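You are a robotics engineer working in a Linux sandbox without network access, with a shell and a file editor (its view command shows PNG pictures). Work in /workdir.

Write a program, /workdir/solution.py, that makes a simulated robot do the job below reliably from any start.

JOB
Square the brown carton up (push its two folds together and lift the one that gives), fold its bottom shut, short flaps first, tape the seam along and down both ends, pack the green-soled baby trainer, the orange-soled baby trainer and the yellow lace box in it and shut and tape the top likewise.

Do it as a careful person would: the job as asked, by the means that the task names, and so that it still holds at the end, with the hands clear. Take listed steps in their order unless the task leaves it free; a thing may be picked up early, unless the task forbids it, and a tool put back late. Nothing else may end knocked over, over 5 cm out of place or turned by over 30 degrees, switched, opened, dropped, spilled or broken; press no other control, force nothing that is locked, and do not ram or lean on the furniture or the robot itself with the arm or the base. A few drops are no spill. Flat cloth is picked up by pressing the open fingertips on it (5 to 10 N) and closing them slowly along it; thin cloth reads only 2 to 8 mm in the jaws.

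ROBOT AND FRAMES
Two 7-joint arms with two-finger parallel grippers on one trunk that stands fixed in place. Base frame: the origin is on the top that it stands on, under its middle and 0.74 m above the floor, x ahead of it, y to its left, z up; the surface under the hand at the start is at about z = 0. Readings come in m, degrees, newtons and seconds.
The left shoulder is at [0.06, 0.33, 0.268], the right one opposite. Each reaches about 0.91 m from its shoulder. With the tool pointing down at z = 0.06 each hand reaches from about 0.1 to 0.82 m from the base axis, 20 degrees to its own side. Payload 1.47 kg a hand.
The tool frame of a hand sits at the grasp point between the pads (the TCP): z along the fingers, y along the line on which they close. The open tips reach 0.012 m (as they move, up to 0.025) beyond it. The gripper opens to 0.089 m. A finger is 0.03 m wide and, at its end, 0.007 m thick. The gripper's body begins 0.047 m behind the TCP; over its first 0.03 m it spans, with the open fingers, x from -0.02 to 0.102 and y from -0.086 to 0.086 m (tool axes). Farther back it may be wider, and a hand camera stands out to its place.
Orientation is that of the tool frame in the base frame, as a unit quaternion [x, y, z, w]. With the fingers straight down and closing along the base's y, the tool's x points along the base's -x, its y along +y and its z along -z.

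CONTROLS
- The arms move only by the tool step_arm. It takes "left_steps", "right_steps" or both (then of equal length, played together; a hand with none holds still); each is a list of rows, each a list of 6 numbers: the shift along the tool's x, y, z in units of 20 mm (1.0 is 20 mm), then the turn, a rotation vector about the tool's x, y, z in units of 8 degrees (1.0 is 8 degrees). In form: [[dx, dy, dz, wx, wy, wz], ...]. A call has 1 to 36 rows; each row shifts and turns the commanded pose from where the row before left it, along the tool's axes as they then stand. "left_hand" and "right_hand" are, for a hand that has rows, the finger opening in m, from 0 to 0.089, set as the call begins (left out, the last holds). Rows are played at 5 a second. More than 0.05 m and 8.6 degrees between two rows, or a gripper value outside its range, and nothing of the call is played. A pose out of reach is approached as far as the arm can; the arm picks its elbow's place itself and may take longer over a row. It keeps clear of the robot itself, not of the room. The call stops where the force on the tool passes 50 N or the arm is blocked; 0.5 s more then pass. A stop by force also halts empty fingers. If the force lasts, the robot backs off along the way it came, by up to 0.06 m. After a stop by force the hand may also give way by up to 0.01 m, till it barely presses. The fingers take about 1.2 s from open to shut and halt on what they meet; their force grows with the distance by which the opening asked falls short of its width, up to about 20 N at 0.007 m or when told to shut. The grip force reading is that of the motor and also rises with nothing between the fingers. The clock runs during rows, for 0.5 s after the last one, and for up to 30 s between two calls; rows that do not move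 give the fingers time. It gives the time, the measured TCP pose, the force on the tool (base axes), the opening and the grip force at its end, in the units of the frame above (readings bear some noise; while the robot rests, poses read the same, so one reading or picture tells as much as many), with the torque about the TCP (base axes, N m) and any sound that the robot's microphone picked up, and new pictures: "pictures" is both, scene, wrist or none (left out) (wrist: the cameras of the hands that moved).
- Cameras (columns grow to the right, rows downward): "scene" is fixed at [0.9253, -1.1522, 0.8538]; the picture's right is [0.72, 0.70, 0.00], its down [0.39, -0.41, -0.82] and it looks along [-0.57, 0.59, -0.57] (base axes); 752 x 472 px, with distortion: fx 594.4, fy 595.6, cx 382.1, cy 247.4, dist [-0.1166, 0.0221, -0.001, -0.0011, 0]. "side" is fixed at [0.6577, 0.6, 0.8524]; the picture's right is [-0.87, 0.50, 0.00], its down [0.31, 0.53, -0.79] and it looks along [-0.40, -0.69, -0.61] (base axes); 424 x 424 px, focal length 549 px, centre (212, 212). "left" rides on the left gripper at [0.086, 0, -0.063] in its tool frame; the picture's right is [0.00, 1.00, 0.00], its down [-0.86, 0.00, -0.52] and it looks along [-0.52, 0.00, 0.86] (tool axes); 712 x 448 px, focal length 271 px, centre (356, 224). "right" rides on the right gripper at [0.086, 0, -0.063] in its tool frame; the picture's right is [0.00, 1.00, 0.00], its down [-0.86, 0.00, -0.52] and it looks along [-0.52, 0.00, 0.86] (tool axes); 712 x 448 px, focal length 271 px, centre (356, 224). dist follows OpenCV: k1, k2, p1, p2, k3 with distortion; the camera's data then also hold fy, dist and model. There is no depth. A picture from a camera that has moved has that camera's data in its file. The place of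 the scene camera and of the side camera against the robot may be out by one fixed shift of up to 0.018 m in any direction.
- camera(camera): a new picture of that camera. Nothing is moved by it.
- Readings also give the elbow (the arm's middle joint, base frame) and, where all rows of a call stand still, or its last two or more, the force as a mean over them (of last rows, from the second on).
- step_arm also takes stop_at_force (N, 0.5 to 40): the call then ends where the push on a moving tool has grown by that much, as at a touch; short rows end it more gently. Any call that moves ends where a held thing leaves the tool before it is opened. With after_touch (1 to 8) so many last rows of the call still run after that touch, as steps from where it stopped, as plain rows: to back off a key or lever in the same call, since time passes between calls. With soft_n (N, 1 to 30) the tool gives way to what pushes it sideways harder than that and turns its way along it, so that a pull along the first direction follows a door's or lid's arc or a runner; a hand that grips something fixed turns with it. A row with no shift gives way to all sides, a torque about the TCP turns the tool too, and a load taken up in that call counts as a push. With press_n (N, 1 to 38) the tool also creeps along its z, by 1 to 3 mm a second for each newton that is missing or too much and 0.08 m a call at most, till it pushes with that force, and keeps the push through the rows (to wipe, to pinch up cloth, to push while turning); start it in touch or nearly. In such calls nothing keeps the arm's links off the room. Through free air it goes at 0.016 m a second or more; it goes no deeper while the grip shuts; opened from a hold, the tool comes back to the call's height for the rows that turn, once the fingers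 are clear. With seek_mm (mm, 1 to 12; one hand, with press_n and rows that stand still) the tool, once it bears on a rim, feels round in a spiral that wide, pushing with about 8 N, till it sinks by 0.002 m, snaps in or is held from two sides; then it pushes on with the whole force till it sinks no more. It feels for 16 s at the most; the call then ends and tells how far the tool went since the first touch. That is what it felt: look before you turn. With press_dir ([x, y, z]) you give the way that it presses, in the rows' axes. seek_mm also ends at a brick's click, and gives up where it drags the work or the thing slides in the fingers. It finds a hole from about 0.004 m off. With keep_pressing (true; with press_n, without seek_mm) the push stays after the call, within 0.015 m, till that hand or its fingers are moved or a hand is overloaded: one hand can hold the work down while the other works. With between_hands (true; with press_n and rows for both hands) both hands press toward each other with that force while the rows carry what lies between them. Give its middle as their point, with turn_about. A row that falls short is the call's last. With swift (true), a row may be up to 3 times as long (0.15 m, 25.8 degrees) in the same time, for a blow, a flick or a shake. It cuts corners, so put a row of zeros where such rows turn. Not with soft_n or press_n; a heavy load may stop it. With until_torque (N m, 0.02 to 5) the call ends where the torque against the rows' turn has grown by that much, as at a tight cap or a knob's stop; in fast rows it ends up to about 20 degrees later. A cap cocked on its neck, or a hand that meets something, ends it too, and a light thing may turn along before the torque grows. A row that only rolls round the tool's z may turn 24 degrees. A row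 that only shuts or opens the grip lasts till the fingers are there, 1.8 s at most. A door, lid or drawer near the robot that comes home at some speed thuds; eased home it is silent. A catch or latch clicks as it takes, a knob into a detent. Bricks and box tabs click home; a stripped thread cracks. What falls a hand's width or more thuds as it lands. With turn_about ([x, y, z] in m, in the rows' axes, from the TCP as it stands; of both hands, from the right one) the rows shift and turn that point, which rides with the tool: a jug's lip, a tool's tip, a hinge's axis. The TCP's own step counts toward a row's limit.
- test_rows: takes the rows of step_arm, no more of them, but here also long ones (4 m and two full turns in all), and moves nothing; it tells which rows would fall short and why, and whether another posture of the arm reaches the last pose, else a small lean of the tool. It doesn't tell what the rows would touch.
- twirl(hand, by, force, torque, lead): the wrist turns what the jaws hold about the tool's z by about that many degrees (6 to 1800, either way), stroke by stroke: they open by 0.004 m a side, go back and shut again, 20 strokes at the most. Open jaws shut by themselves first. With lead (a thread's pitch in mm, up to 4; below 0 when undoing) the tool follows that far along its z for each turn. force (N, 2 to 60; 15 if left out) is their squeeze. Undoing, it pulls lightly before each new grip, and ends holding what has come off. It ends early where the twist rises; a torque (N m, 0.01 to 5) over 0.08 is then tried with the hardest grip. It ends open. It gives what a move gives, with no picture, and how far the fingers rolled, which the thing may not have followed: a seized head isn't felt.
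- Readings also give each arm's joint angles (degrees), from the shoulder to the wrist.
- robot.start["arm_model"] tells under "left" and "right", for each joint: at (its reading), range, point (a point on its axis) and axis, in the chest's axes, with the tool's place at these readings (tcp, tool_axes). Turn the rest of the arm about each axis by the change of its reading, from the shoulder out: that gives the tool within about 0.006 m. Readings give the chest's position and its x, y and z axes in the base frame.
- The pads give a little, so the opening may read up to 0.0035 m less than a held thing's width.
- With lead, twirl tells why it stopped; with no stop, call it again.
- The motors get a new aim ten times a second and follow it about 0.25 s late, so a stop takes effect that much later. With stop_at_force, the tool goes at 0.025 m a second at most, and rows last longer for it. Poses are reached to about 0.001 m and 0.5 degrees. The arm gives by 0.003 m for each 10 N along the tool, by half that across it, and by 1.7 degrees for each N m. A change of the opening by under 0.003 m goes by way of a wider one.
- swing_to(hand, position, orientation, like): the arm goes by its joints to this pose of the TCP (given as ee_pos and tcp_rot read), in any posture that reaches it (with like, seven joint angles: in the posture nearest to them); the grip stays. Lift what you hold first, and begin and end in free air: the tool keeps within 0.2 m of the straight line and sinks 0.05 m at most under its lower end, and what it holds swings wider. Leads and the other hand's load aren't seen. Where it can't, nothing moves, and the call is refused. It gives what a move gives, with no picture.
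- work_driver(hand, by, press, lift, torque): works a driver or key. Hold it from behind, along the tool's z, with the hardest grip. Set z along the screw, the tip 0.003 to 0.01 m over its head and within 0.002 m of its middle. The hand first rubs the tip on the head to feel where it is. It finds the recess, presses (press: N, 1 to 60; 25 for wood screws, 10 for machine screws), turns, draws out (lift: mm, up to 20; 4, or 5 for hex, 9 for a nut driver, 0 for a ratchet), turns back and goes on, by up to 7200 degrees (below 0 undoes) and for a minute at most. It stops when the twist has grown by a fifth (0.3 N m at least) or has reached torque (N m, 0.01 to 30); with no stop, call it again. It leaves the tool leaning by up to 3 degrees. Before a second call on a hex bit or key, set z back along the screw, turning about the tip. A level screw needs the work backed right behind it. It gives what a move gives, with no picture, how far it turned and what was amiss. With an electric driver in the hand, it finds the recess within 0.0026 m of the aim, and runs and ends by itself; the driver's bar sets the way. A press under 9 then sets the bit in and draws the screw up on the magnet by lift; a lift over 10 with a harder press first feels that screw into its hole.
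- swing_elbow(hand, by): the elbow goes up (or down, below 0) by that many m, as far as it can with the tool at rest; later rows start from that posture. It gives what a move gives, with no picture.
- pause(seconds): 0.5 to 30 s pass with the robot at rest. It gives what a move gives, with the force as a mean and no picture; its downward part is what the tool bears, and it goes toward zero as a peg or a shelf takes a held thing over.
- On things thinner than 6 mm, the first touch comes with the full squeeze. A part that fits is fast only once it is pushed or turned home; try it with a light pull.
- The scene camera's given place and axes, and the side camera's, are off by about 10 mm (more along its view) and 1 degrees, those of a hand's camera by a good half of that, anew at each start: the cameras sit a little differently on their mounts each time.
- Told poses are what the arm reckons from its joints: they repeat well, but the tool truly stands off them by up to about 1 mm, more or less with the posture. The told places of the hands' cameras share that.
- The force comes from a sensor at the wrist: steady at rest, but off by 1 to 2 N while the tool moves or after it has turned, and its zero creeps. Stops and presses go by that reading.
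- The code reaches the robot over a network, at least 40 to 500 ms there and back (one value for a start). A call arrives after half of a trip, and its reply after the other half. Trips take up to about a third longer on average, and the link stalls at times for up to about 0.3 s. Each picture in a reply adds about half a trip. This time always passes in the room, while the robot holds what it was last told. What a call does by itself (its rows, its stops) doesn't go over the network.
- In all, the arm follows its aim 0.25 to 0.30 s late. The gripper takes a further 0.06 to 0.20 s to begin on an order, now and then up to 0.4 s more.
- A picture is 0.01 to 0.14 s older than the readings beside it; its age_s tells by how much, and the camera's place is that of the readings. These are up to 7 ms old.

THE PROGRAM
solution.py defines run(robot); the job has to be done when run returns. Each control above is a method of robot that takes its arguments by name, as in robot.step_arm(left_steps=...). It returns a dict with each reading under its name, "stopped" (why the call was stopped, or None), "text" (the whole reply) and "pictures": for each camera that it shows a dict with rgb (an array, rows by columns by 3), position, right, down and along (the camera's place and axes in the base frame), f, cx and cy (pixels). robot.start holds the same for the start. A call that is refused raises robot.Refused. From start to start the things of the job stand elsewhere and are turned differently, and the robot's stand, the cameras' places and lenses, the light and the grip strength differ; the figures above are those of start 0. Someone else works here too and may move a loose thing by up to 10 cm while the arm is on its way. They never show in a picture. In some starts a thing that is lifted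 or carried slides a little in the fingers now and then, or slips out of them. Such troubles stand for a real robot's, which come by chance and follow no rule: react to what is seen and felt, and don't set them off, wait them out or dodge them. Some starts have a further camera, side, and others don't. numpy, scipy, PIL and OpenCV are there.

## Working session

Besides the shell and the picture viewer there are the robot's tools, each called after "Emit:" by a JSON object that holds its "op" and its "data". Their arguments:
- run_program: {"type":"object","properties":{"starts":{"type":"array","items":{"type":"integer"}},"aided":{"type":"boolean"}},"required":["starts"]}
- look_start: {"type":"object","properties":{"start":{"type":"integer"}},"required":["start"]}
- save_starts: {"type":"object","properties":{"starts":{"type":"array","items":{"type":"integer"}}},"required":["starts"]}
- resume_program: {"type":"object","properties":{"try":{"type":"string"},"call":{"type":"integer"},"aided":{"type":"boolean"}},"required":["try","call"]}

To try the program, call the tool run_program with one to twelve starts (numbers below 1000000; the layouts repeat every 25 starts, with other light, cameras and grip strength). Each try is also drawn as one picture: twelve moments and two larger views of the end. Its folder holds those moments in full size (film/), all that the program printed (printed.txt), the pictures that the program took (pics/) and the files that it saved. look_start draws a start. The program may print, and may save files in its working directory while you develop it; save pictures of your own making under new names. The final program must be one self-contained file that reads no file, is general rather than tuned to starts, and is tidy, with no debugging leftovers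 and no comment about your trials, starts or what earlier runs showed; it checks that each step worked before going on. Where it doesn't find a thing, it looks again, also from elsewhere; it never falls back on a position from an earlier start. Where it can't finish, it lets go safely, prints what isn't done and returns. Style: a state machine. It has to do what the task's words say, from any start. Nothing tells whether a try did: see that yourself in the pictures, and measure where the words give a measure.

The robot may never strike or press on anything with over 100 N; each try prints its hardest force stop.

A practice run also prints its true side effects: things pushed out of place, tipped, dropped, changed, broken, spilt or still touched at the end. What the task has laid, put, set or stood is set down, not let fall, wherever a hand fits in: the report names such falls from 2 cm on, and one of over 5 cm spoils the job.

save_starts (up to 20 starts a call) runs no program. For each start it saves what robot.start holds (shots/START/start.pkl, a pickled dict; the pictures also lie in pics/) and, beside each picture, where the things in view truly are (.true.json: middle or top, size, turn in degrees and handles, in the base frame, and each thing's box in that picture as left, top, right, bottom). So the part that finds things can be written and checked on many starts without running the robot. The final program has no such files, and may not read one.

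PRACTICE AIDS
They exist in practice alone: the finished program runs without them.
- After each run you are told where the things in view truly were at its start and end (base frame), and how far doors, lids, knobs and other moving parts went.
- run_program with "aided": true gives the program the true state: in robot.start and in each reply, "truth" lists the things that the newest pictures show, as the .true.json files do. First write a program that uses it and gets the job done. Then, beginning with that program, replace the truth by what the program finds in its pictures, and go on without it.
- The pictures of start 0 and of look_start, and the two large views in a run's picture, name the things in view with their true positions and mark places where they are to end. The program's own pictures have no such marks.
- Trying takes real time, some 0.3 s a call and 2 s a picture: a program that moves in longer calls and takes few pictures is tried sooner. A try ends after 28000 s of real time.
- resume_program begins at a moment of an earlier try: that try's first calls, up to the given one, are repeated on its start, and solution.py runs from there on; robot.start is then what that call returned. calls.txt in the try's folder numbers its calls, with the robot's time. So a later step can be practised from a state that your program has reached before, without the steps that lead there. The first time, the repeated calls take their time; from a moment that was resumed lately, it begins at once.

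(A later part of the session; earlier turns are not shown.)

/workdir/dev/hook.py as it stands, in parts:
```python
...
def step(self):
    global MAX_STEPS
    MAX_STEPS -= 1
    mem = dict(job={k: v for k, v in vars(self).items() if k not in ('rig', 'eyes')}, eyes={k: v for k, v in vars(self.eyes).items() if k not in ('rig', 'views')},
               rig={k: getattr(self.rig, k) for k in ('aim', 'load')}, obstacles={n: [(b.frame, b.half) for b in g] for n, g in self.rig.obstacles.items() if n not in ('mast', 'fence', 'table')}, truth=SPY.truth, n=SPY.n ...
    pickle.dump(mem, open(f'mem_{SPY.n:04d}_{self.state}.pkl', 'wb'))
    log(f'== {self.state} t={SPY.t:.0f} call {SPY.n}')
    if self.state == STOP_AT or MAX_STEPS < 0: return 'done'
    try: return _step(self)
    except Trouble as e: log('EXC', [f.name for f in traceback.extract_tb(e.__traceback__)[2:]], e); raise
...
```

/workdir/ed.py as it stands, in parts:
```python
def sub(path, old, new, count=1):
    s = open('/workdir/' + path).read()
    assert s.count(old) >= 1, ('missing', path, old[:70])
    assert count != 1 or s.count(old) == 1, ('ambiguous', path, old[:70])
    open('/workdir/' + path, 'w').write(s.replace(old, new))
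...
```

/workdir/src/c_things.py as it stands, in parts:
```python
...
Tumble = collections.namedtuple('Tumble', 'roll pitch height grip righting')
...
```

```bash
cd /workdir && cat dev/judge.py res fake.py | cut -c1-260
```

```text
TRUE_NAME = {GREEN: 'green-soled baby trainer', ORANGE: 'orange-soled baby trainer', LACES: 'yellow lace box', GUN: 'red tape gun', CARTON: 'brown carton', LEAFLET: 'leaflet'}
def true_place(name, shape='flat'):
    t = SPY.truth[TRUE_NAME[name]]; T = on_table(*t['centre'][:2], t['yaw'])
    if name == CARTON and shape not in (FLAT, LYING):
        a = np.array(t['centre']); b = np.array(SPY.truth['brown carton back wall']['centre']); c = (a + b) / 2
        d = np.array(SPY.truth['brown carton left wall']['centre']) - SPY.truth['brown carton right wall']['centre']
        return on_table(c[0], c[1], np.degrees(np.arctan2(d[1], d[0])) - 90) @ shift(-0.0355 * (shape == ON_SIDE), 0, 0)
    if name in (GREEN, ORANGE, CARTON): return T @ turn(Z, 90)
    if name == LEAFLET: return T @ turn(Z, 90) @ shift(-0.0965, 0, 0)
    return T
def verr(name, T, stance=FLAT):
    try: E = inv(true_place(name, stance)) @ T
    except KeyError: return 0, 0, 0
    return E[0, 3] * 1000, E[1, 3] * 1000, wrap(yaw_of(E), 180 if name == LACES else 360)
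_search, _locate, _find, _survey, _inc = search, locate, Eyes.find, Eyes.survey, Eyes.in_carton
def search(*a):
    global LAST_SEARCH; LAST_SEARCH = _search(*a); return LAST_SEARCH
def locate(*a):
    global LAST_FIT; LAST_FIT = _locate(*a); return LAST_FIT
def keep(tag, views, **more):
    import zlib
    pickle.dump(dict(views=[dict(hand=v.hand, n=v.n, clear=np.packbits(v.clear)) for v in views], mounts=JOB.eyes.mounts, greys=JOB.eyes.greys, truth=SPY.truth, stance=JOB.eyes.stance, flaps=JOB.eyes.flaps, places=dict(JOB.eyes.places), state=JOB.state, **more
_view = Eyes.view; PICS = 0
def view(self, hand):
    global PICS, LAST_VIEW; LAST_VIEW = v = _view(self, hand); PICS += 1; v.n = PICS; return v
def find(self, name, views, area, yaws):
    keep(name, views, name=name, area=area, yaws=yaws)
    ok = _find(self, name, views, area, yaws); e = verr(name, self.places[name], self.stance) if ok else (0, 0, 0)
    odd = not ok or LAST_FIT[0] < .6 or norm(np.subtract(e[:2], (2, -5) if name == GUN else 0)) > 4.5 and SPY.truth or abs(e[2]) > 3
    log('    SEE' if odd else '    see', name[:6], self.stance if name == CARTON else '', *([fmt(self.places[name][:2, 3], 1000), f'{yaw_of(self.places[name]):.0f}'] if ok else ['NO']), f'n{len(LAST_SEARCH)} q{LAST_FIT[0]:.2f} e', fmt(e), fmt(LAST_FIT[2] * ([5
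    return ok
def survey(self, names):
    try: return _survey(self, names)
    finally: log('    see leaflet', fmt(verr(LEAFLET, self.places[LEAFLET])) if LEAFLET in self.places else None)
def in_carton(self, name):
    ok = _inc(self, name); keep('i' + name, [LAST_VIEW], name=name); t = SPY.truth.get(TRUE_NAME[name], {})
    log('    see' if ok else '    SEE', 'inside', name[:6], ok, f'n{len(LAST_SEARCH)}', fmt(apply(inv(self.places[CARTON]), t.get('centre', (0, 0, 0))), 1000), t.get('tilt')); return ok or LENIENT
LENIENT = False
Eyes.view, Eyes.find, Eyes.survey, Eyes.in_carton = view, find, survey, in_carton


_fit = fit_outline
def fit_outline(*a):
    global LAST_OUT; LAST_OUT = _fit(*a); return LAST_OUT
_still, _inh = Eyes.lies_still, Eyes.in_hand
def lies_still(self, name, hand):
    ok = _still(self, name, hand); keep('s' + name, [LAST_VIEW], name=name); e = verr(name, self.places[name]); truly = norm(e[:2]) < 12; d = gap(LAST_OUT[1], self.places[name])
    log('    see' if ok and truly else '    SEE', 'still', name[:6], ok, f'q{LAST_OUT[0]:.2f} d{d[0] * 1000:.0f} a{d[1]:.0f} e', fmt(e)); return truly if LENIENT and SPY.truth else ok
def in_hand(self, name, hand, hold):
    h = _inh(self, name, hand, hold); T = self.rig.pose(hand) @ inv(hold if h is None else h); t = SPY.fresh.get(TRUE_NAME[name]); keep('h' + name, [LAST_VIEW], name=name, T=T, hold=hold if h is None else h)
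    e = apply(inv(T), t['centre']) - (-.002, .005, .029) if t else np.zeros(3); D = GUN_HOLD @ inv(hold if h is None else h)
    log('    HELD' if norm(e) > .006 or h is None else '    held', f'q{LAST_OUT[0]:.2f} pivot {rotation_vector(D)[1]:.1f} roller', fmt(apply(D, GUN_ROLLER) - GUN_ROLLER, 1000), 'e', fmt(e, 1000), f'w{self.rig.width(hand) * 1000:.1f}'); return h
Eyes.lies_still, Eyes.in_hand = lies_still, in_hand
_check = Job.check_hold
def check_hold(self):
    tag = traceback.extract_stack()[-2].name; name, hand, hold = self.held
    if tag != 'take_hold' and name != GUN and SPY.truth and 'NoView' not in globals():
        self.eyes.view(hand); t = SPY.fresh.get(TRUE_NAME[name]); e = apply(hold @ inv(self.rig.pose(hand)), t['centre']) - (0, 0, EXTENT[name][2][1] / 2) if t else np.ones(3)
        log('    HELD' if norm(e) > .008 else '    held', name[:5], tag, fmt(e, 1000), f'w{self.rig.width(hand) * 1000:.1f}')
    _check(self)
Job.check_hold = check_hold
_roll = Job.roll_on
def roll_on(self, way, normal, push, *a):
    hand = RIGHT
    rec = []; take = self.rig.take_in
    def t(rep): take(rep); rec.append((self.rig.force(hand) @ normal, ''.join(l for l in rep['text'].split('\n') if l.startswith('heard'))))
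    self.rig.take_in = t
    try: return _roll(self, way, normal, push, *a)
    finally:
        del self.rig.take_in; log('    roll', self.eyes.stance[:3], self.state[5:10], push, ':', *[f'{f - rec[0][0]:.1f}' + '*' * h.count('rip') + 'S' * h.count('snap') for f, h in rec[1:]])
Job.roll_on = roll_on
_any = Eyes.find_anywhere
def find_anywhere(self, name, views):
    ok = _any(self, name, views); t = SPY.truth.get(TRUE_NAME[name])
    if name in self.tumbles or t and t['tilt'] > 20 and name != CARTON: log('    SEE fallen', name[:6], self.tumbles.get(name, [None])[0], f'q{ok:.2f}', fmt(self.places[name][:2, 3], 1000), f'{yaw_of(self.places[name]):.0f}', t and (fmt(t['centre'], 1000), t['
    return ok
Eyes.find_anywhere = find_anywhere
#!/usr/bin/env python3
# ./res RUN STATE [k] -> writes dev/mem.py, prints the call number
import sys, glob, base64, zlib
d = glob.glob(f'/workdir/runs/{sys.argv[1]}*')[0]; fs = sorted(glob.glob(f'{d}/mem_*_{sys.argv[2]}.pkl')); f = fs[int(sys.argv[3]) if len(sys.argv) > 3 else 0]
print(d.split('/')[-1], 'call', int(f.split('mem_')[1][:4]))
open('/workdir/dev/mem.py', 'w').write(f'MEMORY = {base64.b64encode(zlib.compress(open(f, "rb").read()))!r}\n')
# offline kinematic run: from fake import *; job = recall('041','tape') or fresh(start)
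import glob, json, pickle, sys, time, os
for f in sorted(glob.glob('/workdir/src/*.py')) + ['/workdir/dev/hook.py', '/workdir/dev/judge.py']: exec(compile(open(f).read(), f, 'exec'))
print = builtins.print
def log(*a):
    if LOUD or str(a[0]).startswith(('    plan', 'EXC')): print(*a)
SEEN = set()
def once(k, t):
    if k not in SEEN: SEEN.add(k); print(t)
USUAL = dict(square_up=13, fold_long_flaps=13, hold_flaps=1, pin_short_flaps=9.5, fold_last_flap=10, tip_over=7.5)
_tell = tell
def tell(rig, ways, touching, c, tr, tag=''):
    if c > USUAL.get(tag, 4 if tag else 0): _tell(rig, ways, touching, c, tr, tag)
LOUD = False; VERBOSE = 0; Job.step = _step
def truths(s):
    o = {}
    for f in glob.glob(f'/workdir/shots/{s}/pics/*.true.json'):
        for t in json.load(open(f))['things']: o[t['name']] = t
    return o
class Fake:
    class Refused(Exception): pass
    def __init__(s, reply):
        s.start = dict(reply); s.rep = dict(reply); s.arms = {h: Arm(SIDE[h]) for h in HANDS}; s.cmd = {h: s.arms[h].tool(reply[h + '_joint angles']) for h in HANDS}; s.rep.pop('truth', None); s.swings = 0
    def set(s, h, q):
        T = s.arms[h].tool(q); s.rep.update({h + '_joint angles': q, h + '_ee_pos': T[:3, 3], h + '_tcp_rot': Rotation.from_matrix(T[:3, :3]).as_quat(), 'stopped': None, 'text': ''})
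    def test_rows(s, **a): return dict(text='')
    def camera(s, **a): return dict(s.rep)
    def swing_to(s, hand, like, **a): s.set(hand, np.array(like)); s.cmd[hand] = s.arms[hand].tool(like); s.swings += 1; return dict(s.rep)
    def step_arm(s, **a):
        Qs = {}
        for h in HANDS:
            if h + '_steps' not in a: continue
            path = []
            for r in a[h + '_steps']: s.cmd[h] = s.cmd[h] @ shift(np.array(r[:3]) * .02) @ turn(r[3:], 8); path.append(s.cmd[h])
            Q, miss = s.arms[h].follow(np.array(s.rep[h + '_joint angles'], float), path); Qs[h] = Q[0]; s.set(h, Q[0, -1])
            if h + '_hand' in a:
                names = [f.name for f in traceback.extract_stack()]
                s.rep[h + '_width'] = a[h + '_hand'] or (0.022 if 'take_gun' in names and 'grasp' not in names else 0.042 if 'grasp' in names else 0)
        for h, Q in Qs.items():
            o, r = (d.min() for d in JOB.rig.clearance(h, Q, [CARTON, GUN, *GOODS] + [LEAFLET] * ('leaflet' in JOB.state))); m = ball_gap(*JOB.rig.balls(h, Q), *JOB.rig.balls(OTHER[h], Qs.get(OTHER[h], np.array(s.rep[OTHER[h] + '_joint angles'])))).min(); lim 
            if o < .042 or r < .006 or m < .018 or lim < 7:
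                f = [f for f in traceback.extract_stack() if 'e_job' in f.filename or 'eyes' in f.filename][-1]; once((f.name, h), f'   !! {f.name}:{f.lineno} {h[0]} own {o*1e3:.0f} room {r*1e3:.0f} mut {m*1e3:.0f} lim {lim:.0f} q {fmt(Q[-1])}')
        if 'touch' in [f.name for f in traceback.extract_stack()]: s.rep['stopped'] = 'as was asked'
        return dict(s.rep)
def force(self, hand):
    f = traceback.extract_stack()[-2]
    return np.zeros(3) if f.line.startswith(('slack =', 'unloaded')) else np.array([0, (35 if f.name == 'square_up' else 9) * SIDE[hand], 30])
Rig.force = force
def roll_on(self, way, normal, *a): self.rig.sounds.append('snap'); self.rig.follow({RIGHT: [shift(normal * .012) @ way[0], *way, shift(normal * .012) @ way[-1]]}); return 12
Job.roll_on = roll_on
def told(name):
    f = getattr(Job, name)
    def g(s, *a):
        if name == 'grasp': print(a[0][0] + a[1][0].upper() + f"p{Arm(1).pitch(Arm(1).postures(shift(.35,.3,0) @ a[2])[:1])[0]:.0f}" + f"l{np.degrees(np.arcsin(a[2][2, 1])):.0f}DRAG" * (len(a) > 3), end='')
        else: print(f">{fmt(a[0][:2, 3], 100)},{yaw_of(a[0]):.0f}", end=' ')
        return f(s, *a)
    setattr(Job, name, g)
told('grasp'); told('leave_at')
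def recall(run, state, k=0):
    global JOB
    m = pickle.load(open(sorted(glob.glob(f'/workdir/runs/{run}*/mem_*_{state}.pkl'))[k], 'rb')); fake = Fake(m['reply'])
    JOB = job = Job(Spy(fake)); vars(job).update(m['job']); vars(job.eyes).update(m['eyes']); vars(job.rig).update(m['rig']); SPY.truth = m['truth']; fake.cmd = dict(job.rig.aim)
    job.rig.obstacles.update({n: [Block(f, *np.c_[-h, h]) for f, h in g] for n, g in m['obstacles'].items()})
    return job
def fresh(start):
    global JOB
    r = pickle.load(open(f'/workdir/shots/{start}/start.pkl', 'rb')); r.pop('pictures'); JOB = job = Job(Spy(Fake(r))); SPY.truth = ALL[start % 25]; return job
ALL = pickle.load(open('/workdir/tmp/all_truth.pkl', 'rb')) if os.path.exists('/workdir/tmp/all_truth.pkl') else None
class NoView:
    def __init__(s, hand): s.hand = hand
    def adjust(s, *a): pass
Eyes.view = lambda s, hand: NoView(hand); Eyes.survey = _survey; Eyes.seam_taped = lambda s: s.carton() is not None; Eyes.confirm = lambda s, *a, **k: (s.expect(*a, **k), s.carton()); Eyes.find_anywhere = _any; Eyes.in_carton = lambda s, n: s.rig.ready_alone(L
def find(s, name, *a): s.note(name, s.places[name] if name in s.places else true_place(name)); return True
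Eyes.find = find
match_features = table_grey = lambda *a: None; calibrate = lambda *a: dict.fromkeys(HANDS, BASE)
def find_leaflet(*a): T = JOB.eyes.places.get(LEAFLET, true_place(LEAFLET)); return T if T[0, 3] > .2 else None
def share_of(views, colour, P):
    t = SPY.truth['notebook']; N = on_table(*t['centre'][:2], t['yaw']); B = t['centre'][0] < 0; W = apply(inv(on_table(*t['centre'][:2], 180 * B)), P)
    return 1. * ((Block(N, (-.078, .078), (-.105, .105), (-1, 1)).distance(P) > 0.005) & ((W[..., 1] < 0.125) | (P[..., 1] < .38) & (not B)) & (W[..., 0] > -.58) & (norm(W[..., :2] - (0, -.93), axis=-1) > .05))
def go(job, until='done'):
    while job.state not in (until, 'done'):
        t = time.time(); n = SPY.r.swings; st = job.state
        try: job.state = job.step()
        except Trouble as e: print('EXC', st, e, [(f.name, f.lineno) for f in traceback.extract_tb(e.__traceback__)[2:]]); return False
        if LOUD or time.time() - t > 40: print('==', st, f'{time.time() - t:.1f}s', SPY.r.swings - n, 'swings')
    return True
def show(rig, ways, touching=(CARTON,), tag=''):
    c, tr = _plan(rig, ways, touching); tell(rig, ways, touching, c, tr, tag); return tr

_route = Rig.route
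def route(s, h, g, a=0):
    t = time.time(); r = _route(s, h, g, a); e = np.array([s.joints(h), g]); t = time.time() - t
    if r is None and t > .5 or t > 5: once((id(s), JOB.state), ' '.join(map(str, ('    route', h[0], 'none' if r is None else len(r), f'{t:.0f}s', fmt(e[0]), '>', fmt(e[1]), fmt(np.array([*s.clearance(h, e), s.spacing(h, e)]).ravel(), 1000), len(s.load[h])))))
    return r
Rig.route = route

def plot(job):
    e = job.eyes; im = cv2.resize(np.uint8(e.bare_map[::-1, ::-1] * 100 + 155), None, fx=5, fy=5, interpolation=0)[..., None].repeat(3, 2)
    for n, g in [*job.rig.obstacles.items(), ('bench', BENCH)]:
        for b in g * (n not in ('fence', 'table')):
            P = apply(b.frame, corners(np.c_[-b.half, b.half])); u = np.int32(np.c_[.45 - P[:, 1], .55 - P[:, 0]] * 500)
            cv2.polylines(im, [cv2.convexHull(u)], True, dict(g=(0, 160, 0), o=(0, 120, 255), b=(255, 150, 150), t=(0, 0, 255)).get(n[0], (0, 0, 0)))
    for y in (.33, -.33): cv2.circle(im, (int((.45 - y) * 500), 245), 32, (0, 0, 0))
    return im
```

```bash
cd /workdir && python3 - <<'EOF'
from ed import *
sub('dev/hook.py', "    pickle.dump(mem, open(", "    mem['eyes']['tumbles'] = {n: tuple(t) for n, t in self.eyes.tumbles.items()}\n    pickle.dump(mem, open(")
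sub('dev/hook.py', "        job.rig.obstacles.update(", "        job.eyes.tumbles = {n: Tumble(*t) for n, t in job.eyes.tumbles.items()}\n        job.rig.obstacles.update(")
sub('fake.py', "    job.rig.obstacles.update(", "    job.eyes.tumbles = {n: Tumble(*t) for n, t in getattr(job.eyes, 'tumbles', {}).items()}\n    job.rig.obstacles.update(")
EOF
grep -n "def keep" -A3 dev/judge.py | cut -c200-400; ./mk judge drops; cat src/b_arm.py
```

```text
yes.flaps, places=dict(JOB.eyes.places), state=JOB.state, **more), open(f'see_{SPY.n:04d}_{tag[:5].strip()}.pkl', 'wb'))



# ---------------------------------------------------------------- the arms

def chain(link, radius, *points):
    """Balls (link, x, y, z, radius) that fill a tube through the points."""
    balls = []
        count = int(np.ceil(norm(np.subtract(a, b)) / (0.9 * radius)))
        balls += [(link, *p, radius) for p in np.linspace(a, b, count, endpoint=False)]
    return balls + [(link, *points[-1], radius)]


def spin(axis, radians):
    """Rotation matrices about one coordinate axis."""
    i, j = (axis + 1) % 3, (axis + 2) % 3
    R = np.zeros(np.shape(radians) + (3, 3))
    R[..., axis, axis] = 1
    R[..., i, i] = R[..., j, j] = np.cos(radians)
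    R[..., j, i] = np.sin(radians)
    R[..., i, j] = -R[..., j, i]
    return R


class Arm:
    """Kinematics of one arm, and its shape as balls. Q is a stack of postures."""

    LIMITS = np.array([[-175, 175], [-116, 118], [-175, 175], [-3, 181], [-175, 175], [-95, 178], [-175, 175]])
    LINKS = np.array([[0, 0, 0], [0, 0, 0], [0, 0, 0], [0.0525, 0, 0.293], [-0.0775, 0, 0.3425],
                      [0, 0, 0], [-0.076, 0, 0.2469]])
    SHAPE = np.array(
        chain(0, 0.052, (0, 0, -0.22), (0, 0, 0))
        + chain(2, 0.046, (0, 0.075, 0), (0, 0.072, 0.11), (0, 0, 0.15), (0, 0, 0.21))
        + chain(3, 0.046, (0.026, 0, 0.25), (0.0525, 0.022, 0.293))
        + chain(4, 0.043, (0, -0.065, 0), (-0.0775, -0.06, 0.08), (-0.0775, 0.014, 0.11), (-0.0775, 0, 0.23))
        + chain(5, 0.032, (0, -0.035, -0.105), (0, -0.06, -0.055))
        + chain(6, 0.042, (0, -0.047, 0), (0, 0.02, 0), (-0.076, 0, 0), (-0.076, 0, 0.09))
        + [(7, 0, y, -0.115, 0.037) for y in (-0.015, 0.015)] + [(7, 0, y, -0.075, 0.032) for y in (-0.022, 0.022)]
        + [(7, -0.038, 0, -0.095, 0.024), (7, 0.088, 0, -0.072, 0.02), (7, 0.06, 0, -0.098, 0.015)])
    TOOL_FLIP = np.array([-1, -1, 1])

    def __init__(self, side):
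        self.shoulder = np.array([0.06, 0.33 * side, 0.268])
        self.sense = np.array([-side, 1] * 3 + [-side], float)
        self.link = self.SHAPE[:, 0].astype(int)
        self.centres = self.SHAPE[:, 1:4] * [1, -side, 1]
        self.radii = self.SHAPE[:, 4]
        a, b = self.link[:, None], self.link[None]
        self.pairs = np.nonzero((a <= 2) & (b >= 5) | (a == 0) & (b >= 3) | (a == 4) & (b == 7)
                                | (a == 2) & (b == 4) & (self.centres[None, :, 2] > 0.15))

    def frames(self, Q):
        """Axes and origins of the base, the six inner links and the tool."""
        Q = np.radians(np.atleast_2d(Q)) * self.sense
        R, P = [np.tile(np.eye(3), (len(Q), 1, 1))], [np.tile(self.shoulder, (len(Q), 1))]
        for i in range(7):
            P.append(P[-1] + R[-1] @ self.LINKS[i])
            R.append(R[-1] @ spin(1 if i % 2 else 2, Q[:, i]))
        R[-1] = R[-1] * self.TOOL_FLIP
        return np.stack(R, 1), np.stack(P, 1)

    def tool(self, q):
        R, P = self.frames(q)
        T = shift(P[0, 7])
        T[:3, :3] = R[0, 7]
        return T

    def balls(self, Q, extra):
        """Centres and radii of the arm's balls, followed by extra ones that ride on the tool."""
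        R, P = self.frames(Q)
        link = np.r_[self.link, np.full(len(extra), 7)]
        centres = np.vstack([self.centres, extra[:, :3]])
        return P[:, link] + np.einsum('nkij,kj->nki', R[:, link], centres), np.r_[self.radii, extra[:, 3]]

    def spare_travel(self, Q):
        return np.minimum(Q - self.LIMITS[:, 0], self.LIMITS[:, 1] - Q).min(-1)

    def pitch(self, Q):
        """How far the tool is tipped from pointing down, about the line between its pads."""
        up = self.frames(Q)[0][:, 7, 2]
        return np.degrees(np.arctan2(up[:, 0], -up[:, 2]))

    def postures(self, T):
        """All postures that put the tool at T, one for each branch and setting of the last joint."""
        rolls = np.arange(-170, 171, 5.0)
        q7 = np.radians(np.tile(rolls, 2)) * self.sense[6]
        R6 = (T[:3, :3] * self.TOOL_FLIP) @ spin(2, -q7)
        reach = T[:3, 3] - R6 @ self.LINKS[6] - self.shoulder
        upper, fore = self.LINKS[3], self.LINKS[4]
        with np.errstate(invalid='ignore'):
            bend = np.arccos(((reach ** 2).sum(1) - upper @ upper - fore @ fore) / (2 * norm(upper) * norm(fore)))
            q4 = np.arctan2(upper[0], upper[2]) - np.arctan2(fore[0], fore[2]) + bend
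            in_forearm = spin(1, -q4) @ upper + fore
            in_wrist = np.einsum('nji,nj->ni', R6, reach)
            q5 = np.arcsin(-in_wrist[:, 1] / in_forearm[:, 0])
        q5[len(rolls):] = np.pi - q5[len(rolls):]
        q6 = np.arctan2(in_forearm[:, 0] * np.cos(q5), in_forearm[:, 2]) - np.arctan2(in_wrist[:, 0], in_wrist[:, 2])
        R3 = R6 @ spin(1, -q6) @ spin(2, -q5) @ spin(1, -q4)
        Q = np.column_stack([np.arctan2(R3[:, 1, 2], R3[:, 0, 2]), np.arccos(np.clip(R3[:, 2, 2], -1, 1)),
                             np.arctan2(R3[:, 2, 1], -R3[:, 2, 0]), q4, q5, q6, q7])
        Q = np.vstack([Q, Q * [1, -1, 1, 1, 1, 1, 1] + [np.pi, 0, np.pi, 0, 0, 0, 0]])
        Q = wrap(np.degrees(Q) * self.sense)
        return Q[self.spare_travel(Q) > 0]

    def follow(self, Q, path):
        """The postures by which step_arm takes the tool along the path from each of Q, and the worst miss."""
        Q = np.atleast_2d(Q)
        track, miss = [], np.zeros(len(Q))
        for T in path:
            for gain in (0.5, 1, 1):
                R, P = self.frames(Q)
                axes = np.stack([R[:, i + 1, :, 1 if i % 2 else 2] * self.sense[i] for i in range(7)], 1)
                J = np.concatenate([np.cross(axes, P[:, 7:] - P[:, 1:]), 0.3 * axes], 2)
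                E = T[:3, :3] @ R[:, 7].transpose(0, 2, 1)
                error = np.c_[T[:3, 3] - P[:, 7], 0.15 * (E[:, [2, 0, 1], [1, 2, 0]] - E[:, [1, 2, 0], [2, 0, 1]])]
                step = J @ np.linalg.solve(J.transpose(0, 2, 1) @ J + 1e-5 * np.eye(6), error[..., None])
                Q = Q + gain * np.degrees(step[..., 0])
            miss = np.maximum(miss, norm(error, axis=1))
            track.append(Q)
        return np.stack(track, 1), miss


def tip_length(width):
    """How far the fingertips reach beyond the TCP at an opening."""
    return np.interp(width, [0, 0.03, 0.06, 0.075, OPEN], [0.0245, 0.024, 0.021, 0.017, 0.012])


def finger_balls(width):
    tip = tip_length(width)
    return np.array([(0, s * (width / 2 + out), tip - back, 0.014) for s in (-1, 1)
                     for out, back in ((0.003, 0.012), (0.008, 0.036), (0.018, 0.06), (0.028, 0.08))])


NO_BALLS = np.zeros((0, 4))
BASE = np.eye(4)
MAST = [Block(BASE, (-0.02, 0.02), (-0.02, 0.02), (0, 2)), Block(BASE, (-0.09, 0.07), (-0.035, 0.035), (0, 0.11))]
TABLE_TOP = Block(BASE, (-2, 2), (-2, 2), (-1, 0))
ARM_FEET = [Block(on_table(0.06, 0.33 * side), (-0.05, 0.05), (-0.05, 0.05), (0, 1)) for side in (1, -1)]
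FENCE = [Block(BASE, (0.61, 2), (-2, 2), (0, 2)), Block(BASE, (-2, -0.31), (-2, 2), (0, 2)),
         Block(BASE, (0.18, 2), (0.5, 2), (0, 2)), Block(BASE, (-2, 2), (0.48, 2), (0, 0.2)),
         Block(BASE, (-2, 2), (-2, -0.86), (0, 0.2)), Block(BASE, (0.46, 2), (-2, -0.59), (0, 0.16))]
REST = np.array([-5.0, -44, 0, 132, 0, 92, -5])
SHOULDER_BACK = np.array([135.0, -12, -115, 43, 12, 124, 0])
EASY, FAIR, TOO_AWKWARD = 1.3, 3, 25


class Rig:
    """Moves the arms, keeping them clear of each other and of the known obstacles."""

    def __init__(self, robot):
        self.robot = robot
        self.reply = robot.start
        self.arms = {hand: Arm(SIDE[hand]) for hand in HANDS}
        self.aim = {hand: self.pose(hand) for hand in HANDS}
        self.load = {hand: NO_BALLS for hand in HANDS}
        self.obstacles = {'table': [TABLE_TOP], 'mast': MAST, 'fence': FENCE}
        self.dead_ends = collections.defaultdict(list)
        self.sounds = []

    # readings

    def pose(self, hand):
        T = shift(self.reply[hand + '_ee_pos'])
        T[:3, :3] = Rotation.from_quat(self.reply[hand + '_tcp_rot']).as_matrix()
        return T

    def joints(self, hand):
        return np.array(self.reply[hand + '_joint angles'], float)

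    def force(self, hand):
        return np.array(self.reply[hand + '_ft_force'], float)

    def width(self, hand):
        return self.reply[hand + '_width']

    # planning

    def balls(self, hand, Q):
        return self.arms[hand].balls(Q, np.vstack([finger_balls(self.width(hand)), self.load[hand]]))

    def clearance(self, hand, Q, touching=None):
        """For each posture the arm's distance from itself and from the room.

        With touching, the obstacles it names do not count, nor do the fingers and their load.
        """
        arm = self.arms[hand]
        centres, radii = self.balls(hand, Q)
        i, j = arm.pairs
        own = (norm(centres[:, i] - centres[:, j], axis=2) - radii[i] - radii[j]).min(1)
        moving = slice(np.count_nonzero(arm.link == 0), len(radii) if touching is None else len(arm.link))
        blocks = [b for name, group in self.obstacles.items() if name not in (touching or ()) for b in group]
        room = np.min([(b.distance(centres[:, moving]) - radii[moving]).min(1) for b in blocks], axis=0)
        trunk, held = slice(np.count_nonzero(arm.link <= 4)), slice(len(arm.link), None)
        return own, np.minimum(room, ball_gap(centres[:, trunk], radii[trunk], centres[:, held], radii[held]))

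    def spacing(self, hand, Q):
        """For each posture the arm's distance from the other arm as it stands."""
        return ball_gap(*self.balls(hand, Q), *self.balls(OTHER[hand], self.joints(OTHER[hand])))

    def tracks(self, hand, path, alone):
        """The joint tracks by which the arm can follow a path, with their strain, the easiest first.

        An arm is reluctant to turn its wrist over, and if it works alone, to turn its shoulder round.
        """
        arm = self.arms[hand]
        starts = arm.postures(path[0])
        for posture in self.dead_ends[hand]:
            starts = starts[np.abs(starts - posture).max(1) > 40]
        if not len(starts):
            return []
        Q, miss = arm.follow(starts, path)
        jump = np.abs(np.diff(Q, axis=1, prepend=Q[:, :1])).max((1, 2))
        strain = (shortfall(arm.spare_travel(Q).min(1), 22, 6) + (jump / 25) ** 2 + 1000 * (miss > 0.01)
                  + ((Q[:, :, [1, 2, 4]] / [90, 200, 200]) ** 2).sum(2).mean(1)
                  + (2 + 3 * alone) * (Q[:, 0, 5] < 0) + alone * ((Q[:, 0, [0, 2]] / 135) ** 4).sum(1)
                  + (((Q[:, 0] - self.joints(hand)) / [250, 250, 250, 250, 250, 250, 600]) ** 2).sum(1))
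        Q = Q[:, spread(len(path), 40)]
        return [(strain[k], Q[k]) for k in np.argsort(strain) if strain[k] < TOO_AWKWARD]

    def plan(self, ways, touching=(), partner=None, limit=TOO_AWKWARD):
        """The cost and the joint tracks of the easiest manner to follow the ways; no tracks if all cost over the limit.

        With a way for one hand only, partner is the posture of the other arm.
        """
        options = {hand: self.tracks(hand, path, len(ways) == 1) for hand, path in fill_in(ways, 0.03, 8).items()}
        for hand in set(HANDS) - set(ways):
            options[hand] = [(0, np.array([self.joints(hand) if partner is None else partner]))]

        @functools.cache
        def examine(hand, k):
            cost, Q = options[hand][k]
            if hand in ways:
                own, room = (d.min() for d in self.clearance(hand, Q, touching))
                cost += shortfall(own, 0.072, 0.006) + shortfall(room, 0.025, 0.007)
            return cost, self.balls(hand, Q)

        best = np.inf, None
        for (i, (left_strain, left)), (j, (right_strain, right)) in itertools.product(*(enumerate(options[hand]) for hand in HANDS)):
            if left_strain + right_strain < limit and examine(LEFT, i)[0] + right_strain < limit:
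                cost = examine(LEFT, i)[0] + examine(RIGHT, j)[0]
                if cost < limit:
                    cost += shortfall(ball_gap(*examine(LEFT, i)[1], *examine(RIGHT, j)[1]).min(), 0.06, 0.011)
                if cost < limit:
                    best, limit = (cost, {LEFT: left, RIGHT: right}), cost
        return best

    def choose(self, ways, touching=(), hands=HANDS, enough=EASY):
        """The first of the ways that one arm follows easily enough while the other gives room, or else
        the least awkward: (cost, hand, index)."""
        best = TOO_AWKWARD, None, None
        for (index, way), hand in itertools.product(enumerate(ways), hands):
            cost = self.plan({hand: way}, touching, giving_room(hand, way), 0.9 * best[0])[0]
            if cost < best[0]:
                best = cost, hand, index
            if cost < enough:
                break
        return best

    def route(self, hand, goal, attempt=0):
        """Postures through which the arm can swing to the goal, or None. Each attempt finds another way.

        Two trees of free swings grow from both ends till they meet. What the hand carries is
        not tipped about the line between the pads, on which it could turn.
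        """
        arm, start = self.arms[hand], self.joints(hand)
        ends = np.array([start, goal])
        at_ends = np.array([*self.clearance(hand, ends), self.spacing(hand, ends)]) - 0.004
        random, berth = np.random.default_rng(attempt), (0, 0.012, 0, 0.025, 0.005)[attempt]
        lever = norm(self.load[hand][:, :3], axis=1).max(initial=0)
        pitches, first, last = arm.pitch(ends), arm.tool(start), arm.tool(goal)

        def free(Q):
            away = np.abs(Q[:, None] - ends).max(2)
            needed = np.minimum((at_ends[:, None] + (0.0002 + berth / 40) * away).min(2), np.add([[0.05], [0.03], [0.06]], berth))
            distances = np.array([*self.clearance(hand, Q), self.spacing(hand, Q)])
            tipped = np.abs(arm.pitch(Q) - pitches.mean()) - np.ptp(pitches) / 2
            return (distances > needed).all(0) & (tipped * lever < 2) & (arm.spare_travel(Q) > min(8, *arm.spare_travel(ends)) - 1)

        def advance(a, b):
            """b, if the arm gets there from a; else a posture well before it is blocked."""
            line = np.linspace(a, b, int(np.abs(a - b).max() / 3) + 2)
            for k in range(1, len(line), 12):
                blocked = np.flatnonzero(~free(line[k:k + 12]))
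                if len(blocked):
                    return line[int(0.7 * (k + blocked[0] - 1))]
            return b

        def over_the_way(scatter, tree):
            """A posture that holds the tool over its straight way."""
            share = np.clip(random.uniform(-0.2, 1.2), 0, 1)
            q = start + share * (goal - start) + random.normal(0, scatter, 7)
            T = blend(first, last, share)
            T[:3, 3] += random.uniform((-1, -1, 0), (1, 1, 2)) * scatter / 250
            yaw, lean = random.normal(0, scatter, 2)
            T[:3, :3] = (turn(Z, yaw / 2) @ turn(np.cross(Z, T[:3, 1]), lean) @ T)[:3, :3]
            return min(arm.postures(T), key=lambda option: norm(option - q), default=q)

        def wrist_high(scatter, tree):
            shares = np.clip(random.uniform(-0.5, 1.5, 2), 0, 1).repeat((4, 3))
            q = start + shares * (goal - start) + random.normal(0, scatter / 2, 7)
            q[[1, 3]] = q[1] * random.uniform(), random.uniform(50, 120)
            return q

        def near_the_tree(scatter, tree):
            return tree[random.integers(len(tree))][-1] + random.normal(0, 1.5 * scatter, 7) * random.integers(2, size=7)

        def grow(tree, target):
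            branch = min(tree, key=lambda branch: norm((branch[-1] - target) * [1, 1, 1, 1, 0.6, 0.6, 0.3]))
            tree.append([*branch, advance(branch[-1], target)])
            return tree[-1] if (tree[-1][-1] != branch[-1]).any() else tree.pop()

        if at_ends[2, 1] < 0.01:
            return None
        if attempt < 2 and advance(start, goal) is goal:
            return [goal]
        trees = [[start]], [[goal]]
        for k in range(700):
            sample = (over_the_way, wrist_high, near_the_tree)[0 if lever > 0.1 else k // 2 % 3]
            branch = grow(trees[k % 2], sample(random.uniform(5, min(25 + k / 4, 60)), trees[k % 2]))
            other = grow(trees[1 - k % 2], branch[-1])
            if other[-1] is branch[-1]:
                way, stops = (other + branch[::-1] if k % 2 else branch + other[::-1]), [start]
                while len(way) > 1:
                    beyond = range(len(way) - 1 - (len(stops) == 1), 1, -1)
                    way = way[next((i for i in beyond if advance(way[0], way[i]) is way[i]), 1):]
                    stops.append(way[0])
                return stops[1:]
        return None

    # motion

    def take_in(self, reply):
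        self.reply = reply
        for line in reply['text'].splitlines():
            if line.startswith('heard:'):
                self.sounds += [word.strip() for word in line[6:].split(',')]

    def swing(self, hand, goal):
        """One straight move of the joints, in halves where the tool would stray far; returns whether it got there."""
        arm, start = self.arms[hand], self.joints(hand)
        T = arm.tool(goal)
        places = arm.frames(np.linspace(start, goal, 9))[1][:, 7]
        strays = (norm(places - np.linspace(places[0], places[-1], 9), axis=1).max() > 0.14
                  or places[:, 2].min() < places[[0, -1], 2].min() - 0.03)
        if not strays:
            try:
                self.take_in(self.robot.swing_to(hand=hand, position=T[:3, 3].tolist(), like=goal.tolist(),
                                                 orientation=Rotation.from_matrix(T[:3, :3]).as_quat().tolist()))
            except self.robot.Refused:
                if np.abs(goal - start).max() < 15:
                    return False
            else:
                self.aim[hand] = self.pose(hand) if self.reply['stopped'] else T
                if self.reply['stopped']:
                    raise Trouble(f'the {hand} arm was stopped on its way')
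                return self.stands_at(hand, goal)
        return self.swing(hand, (start + goal) / 2) and self.swing(hand, goal)

    def travel(self, hand, goal):
        for attempt in range(5):
            stops = self.route(hand, goal, attempt)
            if stops is None and attempt == 0:
                break
            if stops is not None and all(self.swing(hand, q) for q in stops):
                return True
        return False

    def ready(self, ways, touching=()):
        """Brings each hand to the start of its way, in a posture that suits all of the way."""
        for _ in range(4):
            cost, tracks = self.plan(ways, touching)
            if cost > TOO_AWKWARD:
                break
            order = sorted(ways, key=lambda hand: -self.spacing(hand, tracks[hand][:1])[0])
            if len(ways) > 1 and self.route(order[0], tracks[order[0]][0]) is None:
                self.rest(order[1])
            if all(self.travel(hand, tracks[hand][0]) for hand in order):
                stuck = self.falling_short(ways)
                if not stuck:
                    return
            else:
                stuck = [hand for hand in order if not self.stands_at(hand, tracks[hand][0])]
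            for hand in stuck[:1]:
                self.dead_ends[hand].append(tracks[hand][0])
        raise Trouble('the work is out of reach for the ' + ' and '.join(ways) + ' arm')

    def falling_short(self, ways):
        """The hands that, by the robot's own reckoning, would not get along their ways."""
        paths = fill_in(ways, 0.06, 16)
        count = max(map(len, paths.values()))
        if count == 1:
            return []
        text = self.robot.test_rows(**{hand + '_steps': rows_along([path[k] for k in spread(count, 37)])
                                       for hand, path in paths.items()})['text']
        return [hand for hand in ways if hand + ' hand would fall short' in text]

    def stands_at(self, hand, posture):
        return np.abs(self.joints(hand) - posture).max() < 12

    def rest(self, hand, posture=REST):
        """Takes the hand up and out of the way, if need be after the other."""
        if not (self.stands_at(hand, posture) or self.travel(hand, posture)
                or self.travel(OTHER[hand], REST) and self.travel(hand, posture)):
            raise Trouble(f'the {hand} arm has no free way')

    def ready_alone(self, hand, way, touching=()):
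        """As ready, for one hand, to which the other arm gives room."""
        if not self.stands_at(OTHER[hand], SHOULDER_BACK):
            self.rest(OTHER[hand], giving_room(hand, way))
        self.ready({hand: way}, touching)

    def move(self, ways, widths=None, step=0.025, angle=6.0, settle=0, **options):
        """Takes the hands through their poses together; returns whether they got to the end."""
        paths = fill_in({hand: [self.aim[hand], *way] for hand, way in ways.items()}, step, angle)
        paths = {hand: path[1:] + path[-1:] * settle for hand, path in paths.items()}
        options.update({hand + '_hand': float(width) for hand, width in (widths or {}).items()})
        done = 0
        while done < max(map(len, paths.values())):
            for hand, path in paths.items():
                part = [self.aim[hand], *path[done:done + 36]]
                options[hand + '_steps'], self.aim[hand] = rows_along(part), part[-1]
            self.take_in(self.robot.step_arm(**options))
            stopped = self.reply['stopped'] or ''
            if not stopped and 'out of reach' not in self.reply['text']:
                done += 36
                continue
            self.aim.update({hand: self.pose(hand) for hand in (HANDS if stopped else ways)})
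            # Fingers that come off card they pressed on are reported as if they had lost it.
            parted = re.search(r'row (\d+) \((\w+) hand\): the held thing left', stopped)
            if not parted or len(self.load[parted[2]]):
                return False
            done += max(int(parted[1]) - 2, 0)
        return True

    def follow(self, ways, **options):
        """As move, for a motion that has to get to its end."""
        if not self.move(ways, **options):
            raise Trouble('a move of the ' + ' and '.join(ways) + ' hand was cut short')

    def grip(self, widths):
        widths = {hand: width for hand, width in widths.items() if abs(width - self.width(hand)) > 0.001}
        if widths:
            self.move({hand: [self.aim[hand]] for hand in widths}, widths, settle=1)

    def touch(self, hand, T, force):
        """Moves slowly toward T; returns whether the hand met something."""
        self.move({hand: [T]}, step=0.002, stop_at_force=force)
        return bool(self.reply['stopped'])


def giving_room(hand, way):
    """The posture in which the other arm leaves the hand room for its way."""
    return SHOULDER_BACK if min(SIDE[hand] * T[1, 3] for T in way) < -0.09 else REST


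def rows_along(path):
    steps = [inv(a) @ b for a, b in zip(path, path[1:])]
    return [np.r_[T[:3, 3] / 0.02, rotation_vector(T) / 8].tolist() for T in steps]


def spread(count, most):
    """At most so many indices, spread evenly from the first to the last of count."""
    return np.unique(np.linspace(0, count - 1, most).round().astype(int))


def ball_gap(centres_a, radii_a, centres_b, radii_b):
    """The least distance between two sets of balls, for each of a stack of such sets."""
    squares = ((centres_a ** 2).sum(2)[:, :, None] + (centres_b ** 2).sum(2)[:, None]
               - 2 * centres_a @ centres_b.transpose(0, 2, 1))
    return (np.sqrt(np.maximum(squares, 0)) - radii_a[:, None] - radii_b).min((1, 2))


def shortfall(value, wanted, scale):
    return (np.maximum(0, wanted - value) / scale) ** 2
```

```bash
cd /workdir && cat par tmp/all.py; (S="[0,17]" UNTIL=done T=560 ./par tmp/all.py > tmp/B.txt 2>&1 &)
```

```text
#!/bin/bash
cd /workdir; export OMP_NUM_THREADS=1 OPENBLAS_NUM_THREADS=1; for p in 0 1; do cat "$@" | P=$p timeout ${T:-550} python3 -u - > tmp/o$p 2>&1 & done; wait; cat tmp/o0 tmp/o1
exec(open('fake.py').read())
P=int(os.environ['P']); UNTIL=os.environ.get('UNTIL','square_up'); S=eval(os.environ.get('S','[s for s in range(25) if s not in (0,17)]'))
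for s in S[P::2]:
    t=time.time(); job=fresh(s); print('#',s,end=' ',flush=True); ok=go(job,UNTIL)
    if ok and UNTIL=='square_up':
        job.eyes.expect(UPRIGHT,(0,0),STANDING_SPOT); job.state='pack'; ok=go(job,'fold_short_flaps')
    print('ok' if ok else 'FAIL',f'{time.time()-t:.0f}s {SPY.r.swings}',flush=True,end=' ')
```

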